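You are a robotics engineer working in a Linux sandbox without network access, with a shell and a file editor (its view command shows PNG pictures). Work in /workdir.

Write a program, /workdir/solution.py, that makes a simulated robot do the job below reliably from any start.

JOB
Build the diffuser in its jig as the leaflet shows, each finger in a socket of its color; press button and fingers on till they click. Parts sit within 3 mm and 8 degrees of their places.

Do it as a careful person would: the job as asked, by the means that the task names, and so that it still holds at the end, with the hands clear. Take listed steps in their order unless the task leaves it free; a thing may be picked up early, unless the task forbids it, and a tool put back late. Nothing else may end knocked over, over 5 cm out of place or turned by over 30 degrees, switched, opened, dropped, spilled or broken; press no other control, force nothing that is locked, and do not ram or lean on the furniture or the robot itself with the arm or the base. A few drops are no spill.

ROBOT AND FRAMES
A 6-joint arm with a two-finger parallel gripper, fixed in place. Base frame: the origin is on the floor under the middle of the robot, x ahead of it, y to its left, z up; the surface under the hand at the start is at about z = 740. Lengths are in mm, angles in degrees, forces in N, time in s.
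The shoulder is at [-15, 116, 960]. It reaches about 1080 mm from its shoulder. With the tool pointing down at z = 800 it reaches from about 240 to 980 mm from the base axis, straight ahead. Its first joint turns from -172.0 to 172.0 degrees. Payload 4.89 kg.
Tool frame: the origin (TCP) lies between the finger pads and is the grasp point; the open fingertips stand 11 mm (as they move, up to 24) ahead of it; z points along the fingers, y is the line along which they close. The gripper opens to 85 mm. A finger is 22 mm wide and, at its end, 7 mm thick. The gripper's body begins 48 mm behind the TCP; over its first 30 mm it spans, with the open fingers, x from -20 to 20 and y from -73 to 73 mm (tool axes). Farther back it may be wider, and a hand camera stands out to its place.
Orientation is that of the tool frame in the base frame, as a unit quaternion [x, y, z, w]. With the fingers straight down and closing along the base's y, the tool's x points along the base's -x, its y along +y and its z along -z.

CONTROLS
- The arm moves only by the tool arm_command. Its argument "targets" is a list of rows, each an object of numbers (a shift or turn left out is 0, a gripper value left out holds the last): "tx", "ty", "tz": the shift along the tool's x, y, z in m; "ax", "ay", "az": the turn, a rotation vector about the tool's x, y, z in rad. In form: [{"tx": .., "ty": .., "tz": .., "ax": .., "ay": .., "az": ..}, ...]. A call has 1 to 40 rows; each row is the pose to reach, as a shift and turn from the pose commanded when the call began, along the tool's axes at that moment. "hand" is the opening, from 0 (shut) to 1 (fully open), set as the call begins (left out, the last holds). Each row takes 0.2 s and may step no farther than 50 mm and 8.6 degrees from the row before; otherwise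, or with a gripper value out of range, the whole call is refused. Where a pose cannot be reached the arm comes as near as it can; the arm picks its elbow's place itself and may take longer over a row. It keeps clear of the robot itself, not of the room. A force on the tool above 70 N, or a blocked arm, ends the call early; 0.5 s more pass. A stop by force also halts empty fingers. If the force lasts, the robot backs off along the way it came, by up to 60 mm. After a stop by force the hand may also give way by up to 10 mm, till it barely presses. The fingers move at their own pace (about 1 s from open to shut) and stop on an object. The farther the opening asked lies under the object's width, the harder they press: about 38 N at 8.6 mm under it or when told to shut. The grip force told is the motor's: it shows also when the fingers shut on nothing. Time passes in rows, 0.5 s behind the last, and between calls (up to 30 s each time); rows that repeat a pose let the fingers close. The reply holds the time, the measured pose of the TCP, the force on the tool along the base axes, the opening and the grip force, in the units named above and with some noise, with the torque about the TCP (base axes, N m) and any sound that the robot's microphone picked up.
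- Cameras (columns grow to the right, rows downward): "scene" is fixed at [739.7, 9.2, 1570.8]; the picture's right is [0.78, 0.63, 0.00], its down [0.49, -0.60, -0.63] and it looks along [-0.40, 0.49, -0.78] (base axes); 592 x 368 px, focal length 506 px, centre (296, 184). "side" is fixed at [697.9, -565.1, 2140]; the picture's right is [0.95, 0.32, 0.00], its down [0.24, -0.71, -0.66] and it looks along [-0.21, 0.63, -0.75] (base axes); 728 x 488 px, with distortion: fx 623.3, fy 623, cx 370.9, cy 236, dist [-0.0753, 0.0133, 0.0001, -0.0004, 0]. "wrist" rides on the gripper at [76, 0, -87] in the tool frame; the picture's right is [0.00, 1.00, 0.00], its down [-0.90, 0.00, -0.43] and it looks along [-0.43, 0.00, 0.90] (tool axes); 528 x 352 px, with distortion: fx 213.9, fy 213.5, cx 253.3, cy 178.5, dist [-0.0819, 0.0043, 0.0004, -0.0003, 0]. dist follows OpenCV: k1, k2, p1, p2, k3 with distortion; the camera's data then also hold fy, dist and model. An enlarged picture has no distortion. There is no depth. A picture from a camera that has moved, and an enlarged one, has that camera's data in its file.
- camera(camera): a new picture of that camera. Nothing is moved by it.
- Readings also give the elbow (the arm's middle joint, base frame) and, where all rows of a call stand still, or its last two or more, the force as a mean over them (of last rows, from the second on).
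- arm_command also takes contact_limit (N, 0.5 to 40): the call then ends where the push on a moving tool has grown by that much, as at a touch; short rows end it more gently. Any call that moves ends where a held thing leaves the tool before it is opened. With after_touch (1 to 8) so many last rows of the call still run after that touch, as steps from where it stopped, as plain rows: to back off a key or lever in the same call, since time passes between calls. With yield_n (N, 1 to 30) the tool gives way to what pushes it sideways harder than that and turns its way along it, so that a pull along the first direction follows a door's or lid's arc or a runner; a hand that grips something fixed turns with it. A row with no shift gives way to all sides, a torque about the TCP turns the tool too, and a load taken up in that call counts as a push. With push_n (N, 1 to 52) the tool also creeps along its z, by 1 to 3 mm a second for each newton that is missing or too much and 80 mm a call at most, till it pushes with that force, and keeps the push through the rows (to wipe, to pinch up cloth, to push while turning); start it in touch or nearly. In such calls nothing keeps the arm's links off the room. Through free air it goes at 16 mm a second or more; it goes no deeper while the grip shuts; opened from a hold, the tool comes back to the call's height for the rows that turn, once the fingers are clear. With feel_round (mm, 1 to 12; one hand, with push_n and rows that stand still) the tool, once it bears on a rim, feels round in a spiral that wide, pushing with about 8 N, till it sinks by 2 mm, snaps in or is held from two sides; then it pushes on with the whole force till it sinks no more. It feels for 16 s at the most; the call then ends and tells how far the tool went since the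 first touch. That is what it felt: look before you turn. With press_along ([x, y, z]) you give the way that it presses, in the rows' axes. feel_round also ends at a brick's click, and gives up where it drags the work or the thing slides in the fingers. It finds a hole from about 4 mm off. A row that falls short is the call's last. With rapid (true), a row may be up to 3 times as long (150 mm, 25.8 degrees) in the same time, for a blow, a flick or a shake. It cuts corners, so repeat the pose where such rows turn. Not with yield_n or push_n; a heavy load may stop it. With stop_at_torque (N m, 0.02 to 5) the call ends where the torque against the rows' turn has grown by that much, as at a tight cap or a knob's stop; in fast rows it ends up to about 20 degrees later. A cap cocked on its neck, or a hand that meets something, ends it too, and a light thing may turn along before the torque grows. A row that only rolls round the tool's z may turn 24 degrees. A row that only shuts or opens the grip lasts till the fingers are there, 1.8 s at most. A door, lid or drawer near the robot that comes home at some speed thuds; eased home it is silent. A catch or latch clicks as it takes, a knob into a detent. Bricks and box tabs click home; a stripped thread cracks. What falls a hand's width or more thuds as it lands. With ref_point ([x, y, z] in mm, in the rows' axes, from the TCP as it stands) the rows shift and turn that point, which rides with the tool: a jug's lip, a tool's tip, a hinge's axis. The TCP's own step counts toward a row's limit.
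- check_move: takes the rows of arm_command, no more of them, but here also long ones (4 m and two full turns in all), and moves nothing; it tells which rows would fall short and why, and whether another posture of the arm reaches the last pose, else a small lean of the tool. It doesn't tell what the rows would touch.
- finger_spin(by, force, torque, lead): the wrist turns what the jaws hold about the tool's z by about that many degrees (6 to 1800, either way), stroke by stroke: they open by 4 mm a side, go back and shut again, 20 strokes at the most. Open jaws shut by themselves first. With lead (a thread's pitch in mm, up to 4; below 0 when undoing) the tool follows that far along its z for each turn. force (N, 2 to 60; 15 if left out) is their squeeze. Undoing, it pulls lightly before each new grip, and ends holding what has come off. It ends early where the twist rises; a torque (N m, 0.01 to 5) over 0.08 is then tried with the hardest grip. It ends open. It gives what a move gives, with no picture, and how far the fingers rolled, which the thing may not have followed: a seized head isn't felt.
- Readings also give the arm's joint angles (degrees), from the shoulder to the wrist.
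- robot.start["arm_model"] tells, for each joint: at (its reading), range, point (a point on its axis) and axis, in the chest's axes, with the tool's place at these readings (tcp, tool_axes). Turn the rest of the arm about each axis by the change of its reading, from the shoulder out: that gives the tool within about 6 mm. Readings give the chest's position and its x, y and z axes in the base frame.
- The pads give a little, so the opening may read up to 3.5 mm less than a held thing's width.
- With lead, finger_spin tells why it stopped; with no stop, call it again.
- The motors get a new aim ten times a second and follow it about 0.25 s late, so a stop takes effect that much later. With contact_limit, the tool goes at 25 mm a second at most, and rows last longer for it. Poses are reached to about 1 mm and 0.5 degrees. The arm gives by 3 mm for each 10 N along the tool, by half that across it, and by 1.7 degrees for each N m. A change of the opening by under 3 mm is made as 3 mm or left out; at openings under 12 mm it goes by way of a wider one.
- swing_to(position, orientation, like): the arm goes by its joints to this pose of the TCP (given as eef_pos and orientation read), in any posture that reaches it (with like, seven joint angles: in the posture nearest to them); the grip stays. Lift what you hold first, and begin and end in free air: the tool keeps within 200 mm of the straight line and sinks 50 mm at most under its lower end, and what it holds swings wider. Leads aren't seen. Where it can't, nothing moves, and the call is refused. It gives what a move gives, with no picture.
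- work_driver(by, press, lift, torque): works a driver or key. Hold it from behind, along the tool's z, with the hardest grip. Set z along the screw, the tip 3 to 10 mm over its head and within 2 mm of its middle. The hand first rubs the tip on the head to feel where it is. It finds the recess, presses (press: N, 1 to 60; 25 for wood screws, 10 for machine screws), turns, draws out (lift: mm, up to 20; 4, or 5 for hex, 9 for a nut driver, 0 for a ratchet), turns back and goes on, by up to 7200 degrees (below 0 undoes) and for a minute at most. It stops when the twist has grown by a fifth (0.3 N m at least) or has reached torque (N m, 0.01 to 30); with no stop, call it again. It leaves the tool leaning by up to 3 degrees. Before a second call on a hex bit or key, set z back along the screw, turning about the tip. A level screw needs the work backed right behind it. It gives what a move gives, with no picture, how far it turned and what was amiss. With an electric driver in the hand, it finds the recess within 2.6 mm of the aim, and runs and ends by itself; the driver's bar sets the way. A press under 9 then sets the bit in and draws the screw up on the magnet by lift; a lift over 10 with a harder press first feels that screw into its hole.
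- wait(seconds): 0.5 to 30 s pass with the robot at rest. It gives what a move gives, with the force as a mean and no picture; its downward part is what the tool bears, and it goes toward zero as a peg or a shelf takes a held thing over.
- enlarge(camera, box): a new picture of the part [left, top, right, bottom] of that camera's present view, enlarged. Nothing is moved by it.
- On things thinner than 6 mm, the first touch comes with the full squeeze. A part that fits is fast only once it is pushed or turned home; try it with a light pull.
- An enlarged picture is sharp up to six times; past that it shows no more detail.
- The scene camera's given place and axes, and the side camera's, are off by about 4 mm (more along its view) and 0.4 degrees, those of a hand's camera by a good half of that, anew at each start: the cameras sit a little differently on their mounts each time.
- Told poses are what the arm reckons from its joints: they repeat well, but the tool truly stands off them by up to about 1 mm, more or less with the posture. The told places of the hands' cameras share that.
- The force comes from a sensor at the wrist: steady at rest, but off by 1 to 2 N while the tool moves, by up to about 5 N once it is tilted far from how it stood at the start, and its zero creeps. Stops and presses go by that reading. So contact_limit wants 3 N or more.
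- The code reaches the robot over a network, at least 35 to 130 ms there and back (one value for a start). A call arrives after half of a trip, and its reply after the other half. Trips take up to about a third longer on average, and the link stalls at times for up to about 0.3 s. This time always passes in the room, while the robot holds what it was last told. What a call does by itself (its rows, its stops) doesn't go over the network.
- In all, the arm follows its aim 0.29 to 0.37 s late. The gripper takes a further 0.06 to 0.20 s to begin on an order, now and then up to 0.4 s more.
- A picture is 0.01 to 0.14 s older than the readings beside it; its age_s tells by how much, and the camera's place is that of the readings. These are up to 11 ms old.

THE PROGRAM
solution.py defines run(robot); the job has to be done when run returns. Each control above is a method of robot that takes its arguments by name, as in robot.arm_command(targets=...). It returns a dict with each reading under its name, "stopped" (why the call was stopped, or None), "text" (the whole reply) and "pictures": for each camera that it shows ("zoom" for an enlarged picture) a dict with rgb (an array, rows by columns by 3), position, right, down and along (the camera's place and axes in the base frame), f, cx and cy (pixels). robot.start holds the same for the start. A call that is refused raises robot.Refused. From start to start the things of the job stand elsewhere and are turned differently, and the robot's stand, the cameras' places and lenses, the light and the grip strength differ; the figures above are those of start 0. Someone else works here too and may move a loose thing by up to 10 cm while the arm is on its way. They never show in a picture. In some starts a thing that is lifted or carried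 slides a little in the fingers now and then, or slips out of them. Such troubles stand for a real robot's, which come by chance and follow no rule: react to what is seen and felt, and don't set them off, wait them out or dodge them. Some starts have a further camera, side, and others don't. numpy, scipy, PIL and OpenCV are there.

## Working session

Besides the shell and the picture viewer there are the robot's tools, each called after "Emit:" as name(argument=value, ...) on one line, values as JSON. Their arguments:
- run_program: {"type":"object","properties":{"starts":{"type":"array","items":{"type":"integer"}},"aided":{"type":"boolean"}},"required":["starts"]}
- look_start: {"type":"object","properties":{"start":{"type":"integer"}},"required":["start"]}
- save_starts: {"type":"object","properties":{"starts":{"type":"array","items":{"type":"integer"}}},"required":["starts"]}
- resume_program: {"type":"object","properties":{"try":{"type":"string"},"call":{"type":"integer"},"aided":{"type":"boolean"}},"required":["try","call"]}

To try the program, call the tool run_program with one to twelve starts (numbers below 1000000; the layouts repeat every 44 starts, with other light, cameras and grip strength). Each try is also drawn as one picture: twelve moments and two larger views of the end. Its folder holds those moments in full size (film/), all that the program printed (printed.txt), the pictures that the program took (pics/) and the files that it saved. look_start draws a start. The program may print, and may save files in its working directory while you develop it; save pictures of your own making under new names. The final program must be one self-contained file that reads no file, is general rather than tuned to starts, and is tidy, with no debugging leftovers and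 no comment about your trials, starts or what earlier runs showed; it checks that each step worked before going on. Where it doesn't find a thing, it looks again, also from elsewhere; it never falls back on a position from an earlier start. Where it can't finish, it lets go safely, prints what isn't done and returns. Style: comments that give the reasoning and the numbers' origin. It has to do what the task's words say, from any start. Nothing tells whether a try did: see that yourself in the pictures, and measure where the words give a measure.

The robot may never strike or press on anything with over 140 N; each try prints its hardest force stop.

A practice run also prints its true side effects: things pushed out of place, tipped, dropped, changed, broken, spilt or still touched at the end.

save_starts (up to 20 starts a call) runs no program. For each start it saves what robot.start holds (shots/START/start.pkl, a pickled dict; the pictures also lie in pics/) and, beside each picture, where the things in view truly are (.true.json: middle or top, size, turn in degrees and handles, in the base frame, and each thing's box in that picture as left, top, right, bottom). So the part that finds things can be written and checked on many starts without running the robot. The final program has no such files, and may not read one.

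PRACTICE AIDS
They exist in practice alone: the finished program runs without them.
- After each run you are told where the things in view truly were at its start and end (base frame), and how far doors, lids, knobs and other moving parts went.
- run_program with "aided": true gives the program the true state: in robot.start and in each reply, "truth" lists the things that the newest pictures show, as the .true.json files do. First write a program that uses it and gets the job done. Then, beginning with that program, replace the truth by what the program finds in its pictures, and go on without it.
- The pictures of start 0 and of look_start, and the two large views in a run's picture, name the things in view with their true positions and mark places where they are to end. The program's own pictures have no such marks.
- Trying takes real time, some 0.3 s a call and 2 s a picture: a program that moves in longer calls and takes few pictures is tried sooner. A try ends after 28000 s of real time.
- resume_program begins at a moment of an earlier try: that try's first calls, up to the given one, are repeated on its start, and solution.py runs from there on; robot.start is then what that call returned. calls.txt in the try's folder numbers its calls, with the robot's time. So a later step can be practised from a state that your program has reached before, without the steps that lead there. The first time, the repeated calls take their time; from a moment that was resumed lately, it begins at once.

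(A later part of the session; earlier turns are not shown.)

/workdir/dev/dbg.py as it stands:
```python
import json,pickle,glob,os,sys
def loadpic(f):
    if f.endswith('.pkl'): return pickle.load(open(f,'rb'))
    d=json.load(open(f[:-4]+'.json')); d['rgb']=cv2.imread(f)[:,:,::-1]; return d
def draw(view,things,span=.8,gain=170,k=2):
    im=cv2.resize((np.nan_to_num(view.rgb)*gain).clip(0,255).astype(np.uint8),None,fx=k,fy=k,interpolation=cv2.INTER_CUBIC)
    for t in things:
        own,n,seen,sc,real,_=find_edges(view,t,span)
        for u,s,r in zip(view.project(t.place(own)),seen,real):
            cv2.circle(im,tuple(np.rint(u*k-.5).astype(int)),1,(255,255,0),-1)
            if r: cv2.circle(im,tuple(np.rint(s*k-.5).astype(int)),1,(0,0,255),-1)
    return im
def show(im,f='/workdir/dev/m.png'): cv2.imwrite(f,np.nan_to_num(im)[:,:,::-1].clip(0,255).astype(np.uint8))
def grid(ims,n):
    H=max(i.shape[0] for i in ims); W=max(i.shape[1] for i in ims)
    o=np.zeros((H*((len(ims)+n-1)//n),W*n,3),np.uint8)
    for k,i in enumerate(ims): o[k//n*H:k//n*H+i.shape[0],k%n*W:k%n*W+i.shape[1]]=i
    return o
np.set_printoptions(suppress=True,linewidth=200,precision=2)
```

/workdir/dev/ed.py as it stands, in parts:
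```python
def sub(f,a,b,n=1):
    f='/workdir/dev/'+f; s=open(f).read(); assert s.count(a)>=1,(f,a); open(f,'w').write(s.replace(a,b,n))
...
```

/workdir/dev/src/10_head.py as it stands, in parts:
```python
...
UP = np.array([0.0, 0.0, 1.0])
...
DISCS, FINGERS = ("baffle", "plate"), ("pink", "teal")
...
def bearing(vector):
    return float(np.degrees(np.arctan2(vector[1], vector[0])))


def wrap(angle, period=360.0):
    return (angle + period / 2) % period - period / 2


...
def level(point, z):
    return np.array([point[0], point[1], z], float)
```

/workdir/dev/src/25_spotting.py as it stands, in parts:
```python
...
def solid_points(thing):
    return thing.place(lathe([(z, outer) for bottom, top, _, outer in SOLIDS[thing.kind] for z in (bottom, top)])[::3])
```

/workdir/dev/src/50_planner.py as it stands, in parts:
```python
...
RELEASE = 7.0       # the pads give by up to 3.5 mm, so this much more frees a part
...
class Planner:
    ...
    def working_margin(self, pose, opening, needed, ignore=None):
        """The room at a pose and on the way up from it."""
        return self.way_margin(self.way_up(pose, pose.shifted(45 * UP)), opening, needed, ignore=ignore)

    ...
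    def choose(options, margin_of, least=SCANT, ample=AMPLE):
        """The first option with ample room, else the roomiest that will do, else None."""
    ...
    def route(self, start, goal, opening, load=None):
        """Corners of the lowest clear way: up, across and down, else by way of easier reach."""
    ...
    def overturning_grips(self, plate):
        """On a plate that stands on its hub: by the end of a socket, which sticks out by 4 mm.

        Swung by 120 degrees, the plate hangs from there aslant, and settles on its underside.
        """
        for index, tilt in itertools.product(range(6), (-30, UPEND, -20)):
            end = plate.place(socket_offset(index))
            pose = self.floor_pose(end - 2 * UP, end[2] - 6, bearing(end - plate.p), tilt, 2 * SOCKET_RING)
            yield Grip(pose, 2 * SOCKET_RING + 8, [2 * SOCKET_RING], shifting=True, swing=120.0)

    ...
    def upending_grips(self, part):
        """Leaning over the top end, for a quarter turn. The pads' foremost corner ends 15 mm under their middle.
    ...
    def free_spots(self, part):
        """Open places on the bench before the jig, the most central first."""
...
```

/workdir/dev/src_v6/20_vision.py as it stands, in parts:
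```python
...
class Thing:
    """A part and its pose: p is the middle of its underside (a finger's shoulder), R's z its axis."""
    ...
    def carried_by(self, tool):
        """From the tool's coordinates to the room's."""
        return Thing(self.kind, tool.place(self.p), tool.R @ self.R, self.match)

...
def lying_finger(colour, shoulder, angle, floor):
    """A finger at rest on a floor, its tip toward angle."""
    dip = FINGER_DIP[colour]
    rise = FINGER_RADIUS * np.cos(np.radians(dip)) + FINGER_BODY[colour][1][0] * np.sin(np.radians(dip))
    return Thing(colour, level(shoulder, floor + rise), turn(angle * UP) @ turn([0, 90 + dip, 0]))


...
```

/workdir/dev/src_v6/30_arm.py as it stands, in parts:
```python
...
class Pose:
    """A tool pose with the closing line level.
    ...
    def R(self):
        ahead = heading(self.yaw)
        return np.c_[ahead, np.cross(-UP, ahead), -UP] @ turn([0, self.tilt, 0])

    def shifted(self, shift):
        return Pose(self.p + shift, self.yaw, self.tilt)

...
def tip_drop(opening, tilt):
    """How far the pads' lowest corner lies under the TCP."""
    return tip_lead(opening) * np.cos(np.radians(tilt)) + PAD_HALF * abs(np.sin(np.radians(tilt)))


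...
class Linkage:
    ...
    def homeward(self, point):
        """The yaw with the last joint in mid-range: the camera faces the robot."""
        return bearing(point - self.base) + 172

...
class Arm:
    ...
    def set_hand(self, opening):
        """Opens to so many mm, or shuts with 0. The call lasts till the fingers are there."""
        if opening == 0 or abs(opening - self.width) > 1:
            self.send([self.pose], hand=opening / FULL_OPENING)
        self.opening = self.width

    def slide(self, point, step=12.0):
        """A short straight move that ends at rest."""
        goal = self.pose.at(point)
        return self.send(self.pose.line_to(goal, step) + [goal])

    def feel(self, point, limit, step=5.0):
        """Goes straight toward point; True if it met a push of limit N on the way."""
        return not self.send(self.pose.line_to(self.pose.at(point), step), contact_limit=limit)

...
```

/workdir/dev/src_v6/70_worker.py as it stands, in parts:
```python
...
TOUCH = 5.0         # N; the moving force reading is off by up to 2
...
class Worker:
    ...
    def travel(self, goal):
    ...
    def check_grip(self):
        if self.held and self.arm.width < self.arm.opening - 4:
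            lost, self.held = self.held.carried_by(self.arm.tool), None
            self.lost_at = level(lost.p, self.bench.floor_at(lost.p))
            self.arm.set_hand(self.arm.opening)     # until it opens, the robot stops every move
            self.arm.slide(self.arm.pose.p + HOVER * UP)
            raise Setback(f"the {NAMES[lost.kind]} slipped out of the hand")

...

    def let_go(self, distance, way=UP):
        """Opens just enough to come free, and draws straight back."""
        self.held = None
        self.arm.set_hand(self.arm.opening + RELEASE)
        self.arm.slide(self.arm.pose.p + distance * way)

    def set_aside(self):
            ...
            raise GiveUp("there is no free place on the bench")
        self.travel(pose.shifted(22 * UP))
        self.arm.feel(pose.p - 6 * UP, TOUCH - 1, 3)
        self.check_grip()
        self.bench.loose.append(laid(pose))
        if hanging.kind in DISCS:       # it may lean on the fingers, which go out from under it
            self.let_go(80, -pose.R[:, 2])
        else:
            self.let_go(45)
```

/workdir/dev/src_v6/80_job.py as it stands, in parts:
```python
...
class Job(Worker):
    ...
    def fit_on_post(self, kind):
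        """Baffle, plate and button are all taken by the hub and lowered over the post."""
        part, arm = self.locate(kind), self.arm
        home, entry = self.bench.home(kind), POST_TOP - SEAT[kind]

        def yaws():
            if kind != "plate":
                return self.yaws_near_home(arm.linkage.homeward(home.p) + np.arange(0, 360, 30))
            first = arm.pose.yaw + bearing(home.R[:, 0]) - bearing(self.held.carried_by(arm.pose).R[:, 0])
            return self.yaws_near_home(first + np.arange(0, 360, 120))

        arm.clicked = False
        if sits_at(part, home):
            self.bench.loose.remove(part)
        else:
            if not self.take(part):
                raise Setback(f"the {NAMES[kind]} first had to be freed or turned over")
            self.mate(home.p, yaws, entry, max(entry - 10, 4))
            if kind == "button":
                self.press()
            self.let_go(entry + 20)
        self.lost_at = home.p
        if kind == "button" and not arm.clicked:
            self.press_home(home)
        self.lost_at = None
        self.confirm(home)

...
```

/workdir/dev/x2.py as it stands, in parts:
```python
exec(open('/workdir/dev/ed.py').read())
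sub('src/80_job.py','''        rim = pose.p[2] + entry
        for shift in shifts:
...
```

Emit:
run_program(starts=[2010,2012,2039,2041,2014,2020])

```text
start 2010: the program ran to its end; ended at 123 s after 76 calls; force stops 0; side effects: df plate is still touched; picture: runs/053_start2010/film.png
truly, at the start (base frame, mm): air baffle middle [498.0, 471.0, 752.0], turned 140.0 degrees; face plate middle [465.0, 698.0, 751.0], turned 46.0 degrees; center button middle [368.0, 624.0, 749.0], turned 121.0 degrees; long finger middle [449.0, 542.0, 747.0], turned 126.0 degrees; long finger middle [362.0, 440.0, 747.0], turned -179.0 degrees; long finger middle [771.0, 433.0, 747.0], turned -19.0 degrees; short finger middle [578.0, 388.0, 747.0], turned 155.0 degrees; short finger middle [712.0, 390.0, 747.0], turned -7.0 degrees; short finger middle [401.0, 392.0, 747.0], turned 63.0 degrees; red gift box left lid wing middle [538.0, 123.0, 741.0], turned to 0.0 degrees (shut 90.0, open 0.0); red gift box lid flap middle [556.0, 257.0, 741.0], turned to -0.0 degrees (shut 90.0, open 0.0); red gift box lid middle [616.0, 197.0, 741.0], turned to -0.0 degrees (shut 90.0, open 0.0); red gift box left back ear middle [597.0, 47.0, 741.0], turned to 0.0 degrees (shut 90.0, open 0.0); red gift box back wall middle [680.0, 133.0, 741.0], turned to -0.0 degrees (shut 90.0, open 0.0); red gift box right lid wing middle [690.0, 276.0, 741.0], turned to 0.0 degrees (shut 90.0, open 0.0)
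truly, at the end (base frame, mm): air baffle middle [562.0, 590.0, 809.0], turned 142.0 degrees; face plate middle [438.0, 718.0, 770.0], turned 11.0 degrees; center button middle [368.0, 624.0, 749.0], turned 121.0 degrees; long finger middle [449.0, 542.0, 747.0], turned 126.0 degrees; long finger middle [362.0, 440.0, 747.0], turned -179.0 degrees; long finger middle [771.0, 433.0, 747.0], turned -19.0 degrees; short finger middle [578.0, 388.0, 747.0], turned 155.0 degrees; short finger middle [712.0, 390.0, 747.0], turned -7.0 degrees; short finger middle [401.0, 392.0, 747.0], turned 63.0 degrees; medium roller middle [336.0, 738.0, 771.0], turned -45.0 degrees; large roller middle [386.0, 789.0, 771.0], turned -45.0 degrees; diffuser bowl middle [562.0, 590.0, 796.0], turned -45.0 degrees; large roller middle [437.0, 840.0, 771.0], turned -45.0 degrees; lamp lens middle [285.0, 687.0, 753.0], turned -45.0 degrees; large roller middle [343.0, 833.0, 771.0], turned -45.0 degrees; large roller middle [394.0, 884.0, 771.0], turned -45.0 degrees
truly, parts that move: red gift box left lid wing turns from 90 (shut) to 0 (open) degrees: 0 at the start, 0 to 0 on the way, 0 at the end; red gift box lid flap turns from 90 (shut) to 0 (open) degrees: -0 at the start, -0 to -0 on the way, -0 at the end; red gift box lid turns from 90 (shut) to 0 (open) degrees: -0 at the start, -0 to -0 on the way, -0 at the end; red gift box left back ear turns from 90 (shut) to 0 (open) degrees: 0 at the start, 0 to 0 on the way, 0 at the end; red gift box back wall turns from 90 (shut) to 0 (open) degrees: -0 at the start, -0 to -0 on the way, -0 at the end; red gift box right lid wing turns from 90 (shut) to 0 (open) degrees: 0 at the start, 0 to 0 on the way, 0 at the end; red gift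 box right back ear turns from 90 (shut) to 0 (open) degrees: 0 at the start, 0 to 0 on the way, 0 at the end
58 DROP plate [-52.   1. 142.] tilt 0
62 trying again: the face plate slipped out of the hand
69 toppled plate [-179.    2.   11.] 180 m 1.0
76 Stopped: there is no free place on the bench. Not fitted: face plate, centre button, long finger, long finger, long finger, short finger, short finger, short finger.
76 Could not withdraw: there is no free place on the bench.

start 2012: the program ran to its end; ended at 135 s after 77 calls; force stops 0; side effects: none; picture: runs/053_start2012/film.png
truly, at the start (base frame, mm): air baffle middle [232.0, 739.0, 752.0], turned 74.0 degrees; face plate middle [215.0, 552.0, 751.0], turned 163.0 degrees; center button middle [380.0, 484.0, 749.0], turned -5.0 degrees; long finger middle [538.0, 416.0, 747.0], turned 167.0 degrees; long finger middle [578.0, 497.0, 747.0], turned -5.0 degrees; long finger middle [281.0, 432.0, 747.0], turned -134.0 degrees; short finger middle [370.0, 383.0, 747.0], turned -167.0 degrees; short finger middle [474.0, 585.0, 747.0], turned 15.0 degrees; short finger middle [641.0, 570.0, 747.0], turned 142.0 degrees; red gift box lid flap middle [414.0, 328.0, 741.0], turned to -0.0 degrees (shut 90.0, open 0.0); diffuser bowl middle [421.0, 661.0, 796.0], turned -45.0 degrees; red gift box right lid wing middle [549.0, 346.0, 741.0], turned to 0.0 degrees (shut 90.0, open 0.0); red gift box lid middle [475.0, 268.0, 741.0], turned to -0.0 degrees (shut 90.0, open 0.0); red gift box left lid wing middle [396.0, 193.0, 741.0], turned to 0.0 degrees (shut 90.0, open 0.0); folding brush middle [660.0, 377.0, 750.0], turned -42.0 degrees; red gift box back wall middle [538.0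, 204.0, 741.0], turned to -0.0 degrees (shut 90.0, open 0.0)
truly, at the end (base frame, mm): air baffle middle [421.0, 661.0, 809.0], turned 29.0 degrees; face plate middle [227.0, 473.0, 751.0], turned -73.0 degrees; center button middle [380.0, 484.0, 749.0], turned -5.0 degrees; long finger middle [538.0, 416.0, 747.0], turned 167.0 degrees; long finger middle [578.0, 497.0, 747.0], turned -5.0 degrees; long finger middle [281.0, 432.0, 747.0], turned -134.0 degrees; short finger middle [370.0, 383.0, 747.0], turned -167.0 degrees; short finger middle [474.0, 585.0, 747.0], turned 15.0 degrees; short finger middle [641.0, 570.0, 747.0], turned 142.0 degrees; diffuser bowl middle [421.0, 661.0, 796.0], turned -44.0 degrees; lamp lens middle [143.0, 758.0, 753.0], turned -45.0 degrees; medium roller middle [194.0, 809.0, 771.0], turned -45.0 degrees; red gift box lid flap middle [414.0, 328.0, 741.0], turned to -0.0 degrees (shut 90.0, open 0.0); heat dial middle [99.0, 802.0, 748.0], turned -5.0 degrees; large roller middle [245.0, 859.0, 771.0], turned -45.0 degrees; small roller middle [150.0, 852.0, 771.0], turned -45.0 degrees
truly, parts that move: red gift box lid flap turns from 90 (shut) to 0 (open) degrees: -0 at the start, -0 to -0 on the way, -0 at the end; red gift box right lid wing turns from 90 (shut) to 0 (open) degrees: 0 at the start, 0 to 0 on the way, 0 at the end; red gift box lid turns from 90 (shut) to 0 (open) degrees: -0 at the start, -0 to -0 on the way, -0 at the end; red gift box left lid wing turns from 90 (shut) to 0 (open) degrees: 0 at the start, 0 to 0 on the way, 0 at the end; red gift box back wall turns from 90 (shut) to 0 (open) degrees: -0 at the start, -0 to -0 on the way, -0 at the end; red gift box right back ear turns from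 90 (shut) to 0 (open) degrees: 0 at the start, 0 to 0 on the way, 0 at the end
59 DROP plate [-26. -82. 130.] tilt 0
63 trying again: the face plate slipped out of the hand
68 toppled plate [ -72. -103.   11.] 180 m 1.0
77 trying again: the face plate first had to be freed or turned over
77 Stopped: DEV no clear way there. Not fitted: face plate, centre button, long finger, long finger, long finger, short finger, short finger, short finger.
77 Could not withdraw: no clear way there.

start 2039: the program ran to its end; ended at 138 s after 101 calls; force stops 0; side effects: none; picture: runs/053_start2039/film.png
truly, at the start (base frame, mm): air baffle middle [429.0, 729.0, 752.0], turned 51.0 degrees; face plate middle [284.0, 752.0, 751.0], turned -145.0 degrees; center button middle [269.0, 598.0, 749.0], turned 106.0 degrees; long finger middle [542.0, 616.0, 747.0], turned -16.0 degrees; long finger middle [558.0, 568.0, 747.0], turned -167.0 degrees; long finger middle [196.0, 561.0, 747.0], turned 92.0 degrees; short finger middle [553.0, 481.0, 747.0], turned 2.0 degrees; short finger middle [342.0, 388.0, 747.0], turned 106.0 degrees; short finger middle [251.0, 524.0, 747.0], turned 51.0 degrees; red gift box middle [570.0, 101.0, 741.0], turned 45.0 degrees; red gift box front wall middle [638.0, 34.0, 741.0], turned to -0.0 degrees (shut 90.0, open 0.0); red gift box right side middle [655.0, 186.0, 741.0], turned to -0.0 degrees (shut 90.0, open 0.0); red gift box wall top middle [660.0, 11.0, 741.0], turned to -0.0 degrees (shut 90.0, open 0.0); red gift box right front ear middle [721.0, 121.0, 741.0], turned to -0.0 degrees (shut 90.0, open 0.0); red gift box back wall middle [503.0, 169.0, 741.0], turned to -0.0 degrees (shut 90.0,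 open 0.0); red gift box inner wall middle [683.0, -11.0, 741.0], turned to -0.0 degrees (shut 90.0, open 0.0)
truly, at the end (base frame, mm): air baffle middle [386.0, 625.0, 809.0], turned 50.0 degrees; face plate middle [378.0, 731.0, 751.0], turned 47.0 degrees; center button middle [269.0, 598.0, 749.0], turned 106.0 degrees; long finger middle [542.0, 616.0, 747.0], turned -16.0 degrees; long finger middle [558.0, 568.0, 747.0], turned -167.0 degrees; long finger middle [196.0, 561.0, 747.0], turned 92.0 degrees; short finger middle [553.0, 481.0, 747.0], turned 2.0 degrees; short finger middle [342.0, 388.0, 747.0], turned 106.0 degrees; short finger middle [251.0, 524.0, 747.0], turned 51.0 degrees; diffuser bowl middle [386.0, 625.0, 796.0], turned -44.0 degrees; red gift box lid flap middle [379.0, 293.0, 741.0], turned to -0.0 degrees (shut 90.0, open 0.0); lamp lens middle [108.0, 722.0, 753.0], turned -45.0 degrees; medium roller middle [159.0, 773.0, 771.0], turned -45.0 degrees; red gift box lid middle [439.0, 232.0, 741.0], turned to -0.0 degrees (shut 90.0, open 0.0); red gift box right lid wing middle [514.0, 311.0, 741.0], turned to 0.0 degrees (shut 90.0, open 0.0); red gift box left lid wing middle [361.0, 158.0, 741.0], turned to 0.0 degrees (shut 90.0, open 0.0)
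truly, parts that move: red gift box front wall turns from 90 (shut) to 0 (open) degrees: -0 at the start, -0 to -0 on the way, -0 at the end; red gift box right side turns from 90 (shut) to 0 (open) degrees: -0 at the start, -0 to -0 on the way, -0 at the end; red gift box wall top turns from 90 (shut) to 0 (open) degrees: -0 at the start, -0 to -0 on the way, -0 at the end; red gift box right front ear turns from 90 (shut) to 0 (open) degrees: -0 at the start, -0 to -0 on the way, -0 at the end; red gift box back wall turns from 90 (shut) to 0 (open) degrees: -0 at the start, -0 to -0 on the way, -0 at the end; red gift box inner wall turns from 90 (shut) to 0 (open) degrees: -0 at the start, -0 to -0 on the way, -0 at the end; red gift box right lid wing turns from 90 (shut) to 0 (open) degrees: 0 at the start, 0 to 0 on the way, 0 at the end; red gift box lid flap turns from 90 (shut) to 0 (open) degrees: -0 at the start, -0 to -0 on the way, -0 at the end
63 DROP plate [-34.   3. 147.] tilt 1
67 trying again: the face plate slipped out of the hand
76 toppled plate [-80.  69.  11.] 180 m 1.0
76 trying again: there is no room to take the face plate
79 toppled plate [-80.  69.  11.] 180 m 1.0
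79 trying again: there is no room to take the face plate
82 toppled plate [-80.  69.  11.] 180 m 0.99
82 trying again: there is no room to take the face plate
85 toppled plate [-80.  69.  11.] 180 m 1.0
85 trying again: there is no room to take the face plate
88 toppled plate [-80.  69.  11.] 180 m 0.99
88 trying again: there is no room to take the face plate
91 toppled plate [-80.  69.  11.] 180 m 1.0
91 trying again: there is no room to take the face plate
94 toppled plate [-80.  69.  11.] 180 m 0.99
94 trying again: there is no room to take the face plate
97 toppled plate [-80.  69.  11.] 180 m 1.0
97 trying again: there is no room to take the face plate
100 toppled plate [-80.  69.  11.] 180 m 1.0
100 trying again: there is no room to take the face plate
100 Stopped: twenty. Not fitted: face plate, centre button, long finger, long finger, long finger, short finger, short finger, short finger.

start 2041: the program ran to its end; ended at 165 s after 101 calls; force stops 0; side effects: none; picture: runs/053_start2041/film.png
truly, at the start (base frame, mm): air baffle middle [347.0, 383.0, 752.0], turned 173.0 degrees; face plate middle [299.0, 671.0, 751.0], turned -48.0 degrees; center button middle [400.0, 739.0, 749.0], turned -132.0 degrees; long finger middle [368.0, 493.0, 747.0], turned -103.0 degrees; long finger middle [701.0, 523.0, 747.0], turned -36.0 degrees; long finger middle [631.0, 630.0, 747.0], turned 53.0 degrees; short finger middle [631.0, 429.0, 747.0], turned 30.0 degrees; short finger middle [523.0, 715.0, 747.0], turned -22.0 degrees; short finger middle [467.0, 404.0, 747.0], turned 89.0 degrees; red gift box lid flap middle [450.0, 293.0, 741.0], turned to -0.0 degrees (shut 90.0, open 0.0); diffuser bowl middle [456.0, 626.0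, 796.0], turned -45.0 degrees; red gift box left lid wing middle [432.0, 158.0, 741.0], turned to 0.0 degrees (shut 90.0, open 0.0); red gift box lid middle [510.0, 232.0, 741.0], turned to -0.0 degrees (shut 90.0, open 0.0)
truly, at the end (base frame, mm): air baffle middle [456.0, 625.0, 809.0], turned 169.0 degrees; face plate middle [456.0, 625.0, 830.0], turned -45.0 degrees; center button middle [400.0, 739.0, 749.0], turned -132.0 degrees; long finger middle [368.0, 493.0, 747.0], turned -103.0 degrees; long finger middle [701.0, 523.0, 747.0], turned -36.0 degrees; long finger middle [631.0, 630.0, 747.0], turned 53.0 degrees; short finger middle [631.0, 429.0, 747.0], turned 30.0 degrees; short finger middle [523.0, 715.0, 747.0], turned -22.0 degrees; short finger middle [467.0, 404.0, 747.0], turned 89.0 degrees; diffuser bowl middle [456.0, 625.0, 796.0], turned -45.0 degrees; red gift box lid flap middle [450.0, 293.0, 741.0], turned to -0.0 degrees (shut 90.0, open 0.0); lamp lens middle [179.0, 722.0, 753.0], turned -45.0 degrees; medium roller middle [229.0, 773.0, 771.0], turned -45.0 degrees; red gift box lid middle [510.0, 232.0, 741.0], turned to -0.0 degrees (shut 90.0, open 0.0); red gift box right lid wing middle [584.0, 311.0, 741.0], turned to 0.0 degrees (shut 90.0, open 0.0); red gift box left lid wing middle [432.0, 158.0, 741.0], turned to 0.0 degrees (shut 90.0, open 0.0)
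truly, parts that move: red gift box lid flap turns from 90 (shut) to 0 (open) degrees: -0 at the start, -0 to -0 on the way, -0 at the end; red gift box left lid wing turns from 90 (shut) to 0 (open) degrees: 0 at the start, 0 to 0 on the way, 0 at the end; red gift box lid turns from 90 (shut) to 0 (open) degrees: -0 at the start, -0 to -0 on the way, -0 at the end; red gift box right lid wing turns from 90 (shut) to 0 (open) degrees: 0 at the start, 0 to 0 on the way, 0 at the end; red gift box right back ear turns from 90 (shut) to 0 (open) degrees: 0 at the start, 0 to 0 on the way, 0 at the end; red gift box back wall turns from 90 (shut) to 0 (open) degrees: -0 at the start, -0 to -0 on the way, -0 at the end; red gift box left back ear turns from 90 (shut) to 0 (open) degrees: 0 at the start, 0 to 0 on the way, 0 at the end
59 DROP plate [ -7.  -4. 150.] tilt 1
63 trying again: the face plate slipped out of the hand
72 toppled plate [-12. -10. 116.] 20 m 1.0
82 trying again: the face plate first had to be freed or turned over

start 2014: the program ran to its end; ended at 140 s after 86 calls; force stops 0; side effects: none; picture: runs/053_start2014/film.png
truly, at the start (base frame, mm): air baffle middle [225.0, 604.0, 752.0], turned -129.0 degrees; face plate middle [395.0, 720.0, 751.0], turned 35.0 degrees; center button middle [291.0, 668.0, 749.0], turned 107.0 degrees; long finger middle [319.0, 483.0, 747.0], turned -132.0 degrees; long finger middle [383.0, 471.0, 747.0], turned 35.0 degrees; long finger middle [409.0, 328.0, 747.0], turned 178.0 degrees; short finger middle [565.0, 319.0, 747.0], turned 114.0 degrees; short finger middle [693.0, 421.0, 747.0], turned -167.0 degrees; diffuser bowl middle [456.0, 555.0, 796.0], turned -45.0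 degrees; red gift box lid flap middle [450.0, 222.0, 741.0], turned to -0.0 degrees (shut 90.0, open 0.0); lamp lens middle [179.0, 652.0, 753.0], turned -45.0 degrees; medium roller middle [229.0, 703.0, 771.0], turned -45.0 degrees; red gift box right lid wing middle [584.0, 240.0, 741.0], turned to 0.0 degrees (shut 90.0, open 0.0); red gift box lid middle [510.0, 162.0, 741.0], turned to -0.0 degrees (shut 90.0, open 0.0); large roller middle [280.0, 753.0, 771.0], turned -45.0 degrees; red gift box left lid wing middle [432.0, 87.0, 741.0], turned to 0.0 degrees (shut 90.0, open 0.0)
truly, at the end (base frame, mm): air baffle middle [455.0, 555.0, 809.0], turned 165.0 degrees; face plate middle [455.0, 555.0, 830.0], turned -45.0 degrees; center button middle [291.0, 668.0, 749.0], turned 107.0 degrees; long finger middle [319.0, 483.0, 747.0], turned -132.0 degrees; long finger middle [383.0, 471.0, 747.0], turned 35.0 degrees; long finger middle [409.0, 328.0, 747.0], turned 178.0 degrees; short finger middle [582.0, 568.0, 747.0], turned -167.0 degrees; short finger middle [565.0, 319.0, 747.0], turned 114.0 degrees; short finger middle [693.0, 421.0, 747.0], turned -167.0 degrees; diffuser bowl middle [456.0, 555.0, 796.0], turned -44.0 degrees; red gift box lid flap middle [450.0, 222.0, 741.0], turned to -0.0 degrees (shut 90.0, open 0.0); lamp lens middle [179.0, 652.0, 753.0], turned -45.0 degrees; medium roller middle [229.0, 703.0, 771.0], turned -45.0 degrees; red gift box lid middle [510.0, 162.0, 741.0], turned to -0.0 degrees (shut 90.0, open 0.0); red gift box right lid wing middle [584.0, 240.0, 741.0], turned to 0.0 degrees (shut 90.0, open 0.0); red gift box left lid wing middle [432.0, 87.0, 741.0], turned to 0.0 degrees (shut 90.0, open 0.0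)
truly, parts that move: red gift box lid flap turns from 90 (shut) to 0 (open) degrees: -0 at the start, -0 to -0 on the way, -0 at the end; red gift box right lid wing turns from 90 (shut) to 0 (open) degrees: 0 at the start, 0 to 0 on the way, 0 at the end; red gift box lid turns from 90 (shut) to 0 (open) degrees: -0 at the start, -0 to -0 on the way, -0 at the end; red gift box left lid wing turns from 90 (shut) to 0 (open) degrees: 0 at the start, 0 to 0 on the way, 0 at the end; red gift box right back ear turns from 90 (shut) to 0 (open) degrees: 0 at the start, 0 to 0 on the way, 0 at the end; red gift box back wall turns from 90 (shut) to 0 (open) degrees: -0 at the start, -0 to -0 on the way, -0 at the end; red gift box right side turns from 90 (shut) to 0 (open) degrees: -0 at the start, -0 to -0 on the way, -0 at the end
62 DROP plate [-89.  39. 137.] tilt 0
66 trying again: the face plate slipped out of the hand

start 2020: the program ran to its end; ended at 152 s after 90 calls; force stops 0; side effects: none; picture: runs/053_start2020/film.png
truly, at the start (base frame, mm): air baffle middle [397.0, 486.0, 752.0], turned -53.0 degrees; face plate middle [475.0, 743.0, 751.0], turned -48.0 degrees; center button middle [468.0, 408.0, 749.0], turned 32.0 degrees; long finger middle [358.0, 570.0, 747.0], turned -106.0 degrees; long finger middle [775.0, 443.0, 747.0], turned -1.0 degrees; long finger middle [760.0, 588.0, 747.0], turned 151.0 degrees; short finger middle [468.0, 482.0, 747.0], turned 54.0 degrees; short finger middle [655.0, 688.0, 747.0], turned 136.0 degrees; short finger middle [348.0, 649.0, 747.0], turned -28.0 degrees; lamp lens middle [285.0, 687.0, 753.0], turned -45.0 degrees; small roller middle [197.0, 775.0, 771.0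], turned -45.0 degrees; heat dial middle [241.0, 731.0, 748.0], turned -5.0 degrees; medium roller middle [336.0, 738.0, 771.0], turned -45.0 degrees; small roller middle [292.0, 782.0, 771.0], turned -45.0 degrees; medium roller middle [248.0, 826.0, 771.0], turned -45.0 degrees; pin tub middle [130.0, 827.0, 757.0], turned -45.0 degrees
truly, at the end (base frame, mm): air baffle middle [562.0, 590.0, 809.0], turned -53.0 degrees; face plate middle [342.0, 398.0, 751.0], turned 43.0 degrees; center button middle [468.0, 408.0, 749.0], turned 32.0 degrees; long finger middle [358.0, 570.0, 747.0], turned -106.0 degrees; long finger middle [775.0, 443.0, 747.0], turned -1.0 degrees; long finger middle [760.0, 588.0, 747.0], turned 151.0 degrees; short finger middle [468.0, 482.0, 747.0], turned 54.0 degrees; short finger middle [655.0, 688.0, 747.0], turned 136.0 degrees; short finger middle [348.0, 649.0, 747.0], turned -28.0 degrees; diffuser bowl middle [562.0, 590.0, 796.0], turned -45.0 degrees; lamp lens middle [285.0, 687.0, 753.0], turned -45.0 degrees; medium roller middle [336.0, 738.0, 771.0], turned -45.0 degrees; heat dial middle [241.0, 731.0, 748.0], turned -5.0 degrees; large roller middle [386.0, 789.0, 771.0], turned -45.0 degrees; small roller middle [292.0, 782.0, 771.0], turned -45.0 degrees; red gift box lid flap middle [556.0, 257.0, 741.0], turned to -0.0 degrees (shut 90.0, open 0.0)
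truly, parts that move: red gift box right lid wing turns from 90 (shut) to 0 (open) degrees: 0 at the start, 0 to 0 on the way, 0 at the end; red gift box lid flap turns from 90 (shut) to 0 (open) degrees: -0 at the start, -0 to -0 on the way, -0 at the end; red gift box right back ear turns from 90 (shut) to 0 (open) degrees: 0 at the start, 0 to 0 on the way, 0 at the end; red gift box lid turns from 90 (shut) to 0 (open) degrees: -0 at the start, -0 to -0 on the way, -0 at the end; red gift box back wall turns from 90 (shut) to 0 (open) degrees: -0 at the start, -0 to -0 on the way, -0 at the end; red gift box left lid wing turns from 90 (shut) to 0 (open) degrees: 0 at the start, 0 to 0 on the way, 0 at the end
36 trying again: the air baffle is no longer where it was
68 DROP plate [-17.   4. 149.] tilt 0
72 trying again: the face plate slipped out of the hand
81 toppled plate [-113.   60.   11.] 180 m 1.0
90 trying again: the face plate first had to be freed or turned over
90 Stopped: DEV no clear way there. Not fitted: face plate, centre button, long finger, long finger, long finger, short finger, short finger, short finger.
90 Could not withdraw: no clear way there.
```

```bash
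cd /workdir/dev; cat load.py | head -60; tail -8 ../runs/053_start2012/log.txt | sed 's/  */ /g' | cut -c1-230;  tail -8 ../runs/053_start2020/log.txt | sed 's/  */ /g' | cut -c1-230; tail -12 ../runs/053_start2010/log.txt | sed 's/  */ /g' | cut -c1-230; cat t48.py | head -40
```

```text
import glob
for _f in sorted(glob.glob('/workdir/dev/src/*.py'))+['/workdir/dev/dbg.py']: exec(compile(open(_f).read(),_f,'exec'))
import time
def truth_of(i):
    th={}
    for f in glob.glob(f'/workdir/shots/{i}/pics/*.true.json'):
        for t in json.load(open(f))['things']: th[(t['name'],tuple(t['centre']))]=t
    return list(th.values())
KIND={v:k for k,v in NAMES.items()}; KIND['center button']='button'
def true_thing(t):
    k=KIND[t['name']]; c=np.array(t['centre'],float)
    if k in FINGERS:
        mid=(FINGER_TOP[k]-8)/2
        if t['tilt']<30: return Thing(k,c-mid*UP,np.eye(3))
        a=t['yaw']+TIPOFF; return lying_finger(k,c-mid*heading(a),a,740.)
    return Thing(k,level(c,740),turn((t['yaw']+30)*UP))
TIPOFF=0
def bowl_of(th):
    for n,o in (('diffuser bowl',[0,0,0]),('lamp lens',[277,-97,0]),('red gift box lid flap',[6,333,0])):
        for t in th:
            if t['name']==n: return level(np.array(t['centre'])+o,740)
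def scene(i,rng=None):
    s=pickle.load(open(f'/workdir/shots/{i}/start.pkl','rb')); th=truth_of(i); B=bowl_of(th)
    if B is None: B=level({4:(526,626),8:(526,555),9:(456,696),13:(562,590),16:(491,590)}[i],740)
    R=turn(-45*UP); b=Bench(Thing('rack',B-R@JIG_FROM_RACK,R))
    for t in th:
        if t['name'] in KIND:
            t=dict(t)
            if rng is not None: t['yaw']=rng.uniform(0,360)
            b.loose.append(true_thing(t))
    return s,b,Planner(Linkage(s),b)
def build(b,n):
    b.built=[Thing(k,b.bowl.p+SEAT[k]*UP,turn(225*UP)) for k in ('baffle','plate','button')]
    b.built+=[Thing(socket_colour(k),b.built[1].place(socket_offset(k)+8*UP),np.eye(3)) for k in (0,2,4,1,3,5)[:n]]
def pic(run,n):
    d=pickle.load(open(glob.glob(f'/workdir/runs/{run:03d}_start*/p{n:03d}.pkl')[0] if isinstance(run,int) else f'/workdir/runs/{run}/p{n:03d}.pkl','rb')); d['rgb']=cv2.imdecode(d['rgb'],1)
    v=View(d,d['mount'],d['white']); v.tool=Thing('tool',*d['tool']); v.width=d['width']; v.truth=d['truth']; return v
def state(run,n=None):
    fs=sorted(glob.glob(f'/workdir/runs/{run}/s[0-9]*.pkl')); f=fs[-1] if n is None else [f for f in fs if int(f[-7:-4])<=n][-1]
    d=pickle.load(open(f,'rb')); b=Bench(Thing('rack',*d['rack'])); b.loose=[Thing(*x) for x in d['loose']]; b.built=[Thing(*x) for x in d.get('built',[])]; b.foot=d.get('foot',b.foot); b.bowl.p=d.get('bowl',b.bowl.p); return b
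def ortho(v,b,us,vs,h=0,step=1.):
    u,w=np.meshgrid(np.arange(*us,step),np.arange(vs[1],vs[0],-step)); P=b.station.place(np.stack([u,w,0*u+h],-1))
    return (np.nan_to_num(v.sample(v.project(P)))*200).clip(0,255).astype(np.uint8)
def raw(v,g=200): return (np.nan_to_num(v.rgb)*g).clip(0,255).astype(np.uint8)
[ 75 131.7] let_go 80 [0.25 0.97 0. ]
[ 76 131.7] . {'hand': 0.29} [243.8, 540.5, 811.8] F [-1.4, 0.6, 0.8] w 25.2 0.0 []
[ 77 133.6] . {} [247.2, 554.4, 811.8] F [-1.9, 0.0, 0.6] w 25.2 0.0 ['out of reach, approached as far as the arm can: row 2 (row 2: joint 3 at its end (1 is at the shoulder); short']
[ 77 134.7] PRINT trying again: the face plate first had to be freed or turned over
[ 77 134.7] fit_on_post plate
[ 77 134.7] PRINT Stopped: DEV no clear way there. Not fitted: face plate, centre button, long finger, long finger, long finger, short finger, short finger, short finger.
[ 77 134.7] PRINT Could not withdraw: no clear way there.
[ 77 134.7] ratios []
[ 88 148.3] let_go 80 [0.27 0.96 0. ]
[ 89 148.3] . {'hand': 0.29} [357.1, 442.0, 812.6] F [0.1, -1.7, -1.6] w 24.9 0.2 []
[ 90 149.5] . {} [373.3, 502.0, 813.3] F [0.3, -1.5, -1.4] w 24.4 0.1 ['out of reach, approached as far as the arm can: row 6 (row 6: joint 3 at its end (1 is at the shoulder); short']
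[ 90 151.5] PRINT trying again: the face plate first had to be freed or turned over
[ 90 151.5] fit_on_post plate
[ 90 151.5] PRINT Stopped: DEV no clear way there. Not fitted: face plate, centre button, long finger, long finger, long finger, short finger, short finger, short finger.
[ 90 151.5] PRINT Could not withdraw: no clear way there.
[ 90 151.5] ratios []
[ 69 108.9] track <hub [439.72 718. 754.36] ax[-0. 0. 1.] x100 m0.10> d [-1.2 -1.3 0. ] dax [-0. -0.] 
[ 69 108.9] take <plate [438.24 718.98 762.35] ax[ 0. -0. -1.] x100 m1.00>
[ 70 108.9] . {'hand': 0.32} [459.6, 691.3, 899.9] F [1.0, -0.4, -1.0] w 26.7 0.1 []
[ 71 116.3] pick <plate [438.24 718.98 762.35] ax[ 0. -0. -1.] x100 m1.00> G(P([445.69 678.21 783.71] 280 -20.0) open 27 shift None way [ 0. 0. 19.])
[ 72 116.3] . {'contact_limit': 5.0} [444.8, 678.1, 783.5] F [-0.3, -0.8, -1.0] w 26.7 0.0 []
[ 74 120.2] centred [-0.39 -0.31]
[ 75 120.2] . {'hand': 0.0} [445.3, 677.8, 783.5] F [-0.6, -0.9, -1.0] w 18.8 38.2 []
[ 76 123.0] set_aside
[ 76 123.0] PRINT Stopped: there is no free place on the bench. Not fitted: face plate, centre button, long finger, long finger, long finger, short finger, short finger, short finger.
[ 76 123.0] set_aside
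[ 76 123.0] PRINT Could not withdraw: there is no free place on the bench.
[ 76 123.0] ratios []
exec(open('/workdir/dev/load.py').read())
s=pickle.load(open('/workdir/shots/2027/start.pkl','rb'))
for run,n0 in (('050_start2002',62),('050_start2009',62),('050_start2039',68),('050_start2012',75),('048_start2027',113),('048_start2050',160)):
    fs=[int(f[-7:-4]) for f in sorted(glob.glob(f'/workdir/runs/{run}/p[0-9]*.pkl'))]; best=None; out=[]
    for n in [n for n in fs if n>n0][:25]:
        v=pic(run,n); t=[x for x in v.truth if x['name']=='face plate']
        if t and v.shows(np.array(t[0]['centre']),40):
            c=np.array(t[0]['centre']); b=state(run,n); r=spot_propped_plates(v,b.table)
            if r:
                p=r[0]; h=track([v],replace(p,kind='hub'),ON_POST['button']).match; f=p.moved(np.array([0,0,8,180,0,0])); out.append(((f.middle-c).round().tolist(),round(f.lean),round(h,2)))
                if best is None or v.focal[0]/v.depth(c)>best[0]: best=(v.focal[0]/v.depth(c),f,b)
            else: out.append(None)
    print(run,out[:6])
    _,f,b=best; b.loose=[p for p in b.loose if p.kind!='plate']+[f]; pl=Planner(Linkage(s),b); g=pl.choose_grip(f); print('  grip',g and (g.pose.tilt,round(g.pose.yaw),round(pl.grip_margin(f,g,-9),1)))
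    if g:
        held=between_pads(f.seen_from(g.pose),19); b.loose.remove(f); tilt=g.pose.tilt+g.swing; hang=held.carried_by(Pose(np.zeros(3),0.,tilt)); height=-solid_points(hang)[:,2].min()
        ok=[(b.station.own(sp)[:2].round().tolist(),y) for sp in pl.free_spots(held)[:5] for y in range(0,360,20) if pl.working_margin(pl.pose(level(sp,b.table+height),y,tilt),26,3)>3]
        print('  lean',round(hang.lean),'height',round(height),len(pl.free_spots(held)),ok[:9])
```

```bash
cd /workdir/dev; python3 - <<'E'
exec(open('/workdir/dev/ed.py').read())
s=open('src/70_worker.py').read()
i=s.index('    def let_go(self, distance, way=UP):')
s=s[:i]+'''    def let_go(self, shift):
        """Opens just enough to come free, and draws straight back."""
        self.held = None
        self.arm.set_hand(self.arm.opening + RELEASE)
        self.arm.slide(self.arm.pose.p + shift)

    def lay_down(self, hover, pose, part, way_out):
        """Lets go only once the held part bears on something. part is how it will then rest."""
        self.travel(hover)
        self.arm.feel(pose.p - 6 * UP, TOUCH - 1, 3)
        self.check_grip()
        self.bench.loose.append(part)
        self.let_go(way_out)

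    def set_aside(self):
        """Puts the held part down in the open; one that will not stand, so that it can be upended."""
        planner, table, tilt = self.planner, self.bench.table, self.grip.pose.tilt + self.grip.swing
        hanging = self.held.carried_by(Pose(np.zeros(3), 0.0, tilt))
        height = max(-solid_points(hanging)[:, 2].min(), tip_drop(14, tilt))
        lies = not hanging.upright and hanging.kind not in DISCS

        def laid(pose):
            part = self.held.carried_by(pose)
            if lies and part.kind in FINGERS:
                return lying_finger(part.kind, part.p, bearing(part.axis), table)
            if part.kind in DISCS:
                return Thing(part.kind, level(part.p, table), np.eye(3))
            return replace(part, p=part.p + (table - solid_points(part)[:, 2].min()) * UP)

        def way_out(pose):
            """A disc may lean on the fingers, so they go out from under it."""
            return -60 * pose.R[:, 2] if hanging.kind in DISCS else 45 * UP

        def margin(pose, needed):
            room = min(planner.working_margin(at, self.arm.opening + RELEASE, needed)
                       for at in (pose, pose.shifted(way_out(pose))))
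            if not lies or room < needed:
                return room
            again = planner.upending_grips(laid(pose))[0]       # it may roll a little, so this is given 6 mm to spare
            return min(room, planner.working_margin(again.pose, again.opening, needed + 6) - 6)

        poses = (planner.pose(level(spot, table + height), self.arm.pose.yaw + turned, tilt)
                 for spot in planner.free_spots(self.held) for turned in sorted(range(-180, 180, 20), key=abs))
        # With its top toward the robot it is easiest to upend.
        pose = planner.choose((pose for pose in poses if not lies
                               or abs(wrap(bearing(laid(pose).axis) - self.arm.linkage.homeward(pose.p))) < 50), margin)
        if pose and planner.route(self.arm.pose, pose.shifted(22 * UP), self.arm.opening, self.held):
            return self.lay_down(pose.shifted(22 * UP), pose, laid(pose), way_out(pose))
        # The place that it was taken from is still free; the next try has to grip it another way.
        grip = self.grip
        planner.tried.append(grip.pose)
        self.lay_down(grip.hover, grip.pose, self.held.carried_by(grip.pose), grip.hover.p - grip.pose.p)
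'''
open('src/70_worker.py','w').write(s)
sub('src/80_job.py','self.let_go(entry + 20)','self.let_go((entry + 20) * UP)')
s=open('src/80_job.py').read(); assert s.count('self.let_go(45)')==2; open('src/80_job.py','w').write(s.replace('self.let_go(45)','self.let_go(45 * UP)'))
sub('src/50_planner.py','''        Swung by 120 degrees, the plate hangs from there aslant, and settles on its underside.
''','''        With the hand swung level, the plate hangs from there aslant, and settles on its underside.
''')
sub('src/50_planner.py','shifting=True, swing=120.0)','shifting=True, swing=90.0 - tilt)')
E
grep -n "let_go" src/*.py; awk 'length>120 {print FILENAME": "FNR": "length}' src/*.py; ./mk.sh w9.py
```

```text
src/70_worker.py:274:    def let_go(self, shift):
src/70_worker.py:286:        self.let_go(way_out)
src/80_job.py:193:            self.let_go((entry + 20) * UP)
src/80_job.py:234:        self.let_go(45 * UP)
src/80_job.py:254:        self.let_go(45 * UP)
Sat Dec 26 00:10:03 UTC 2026
```

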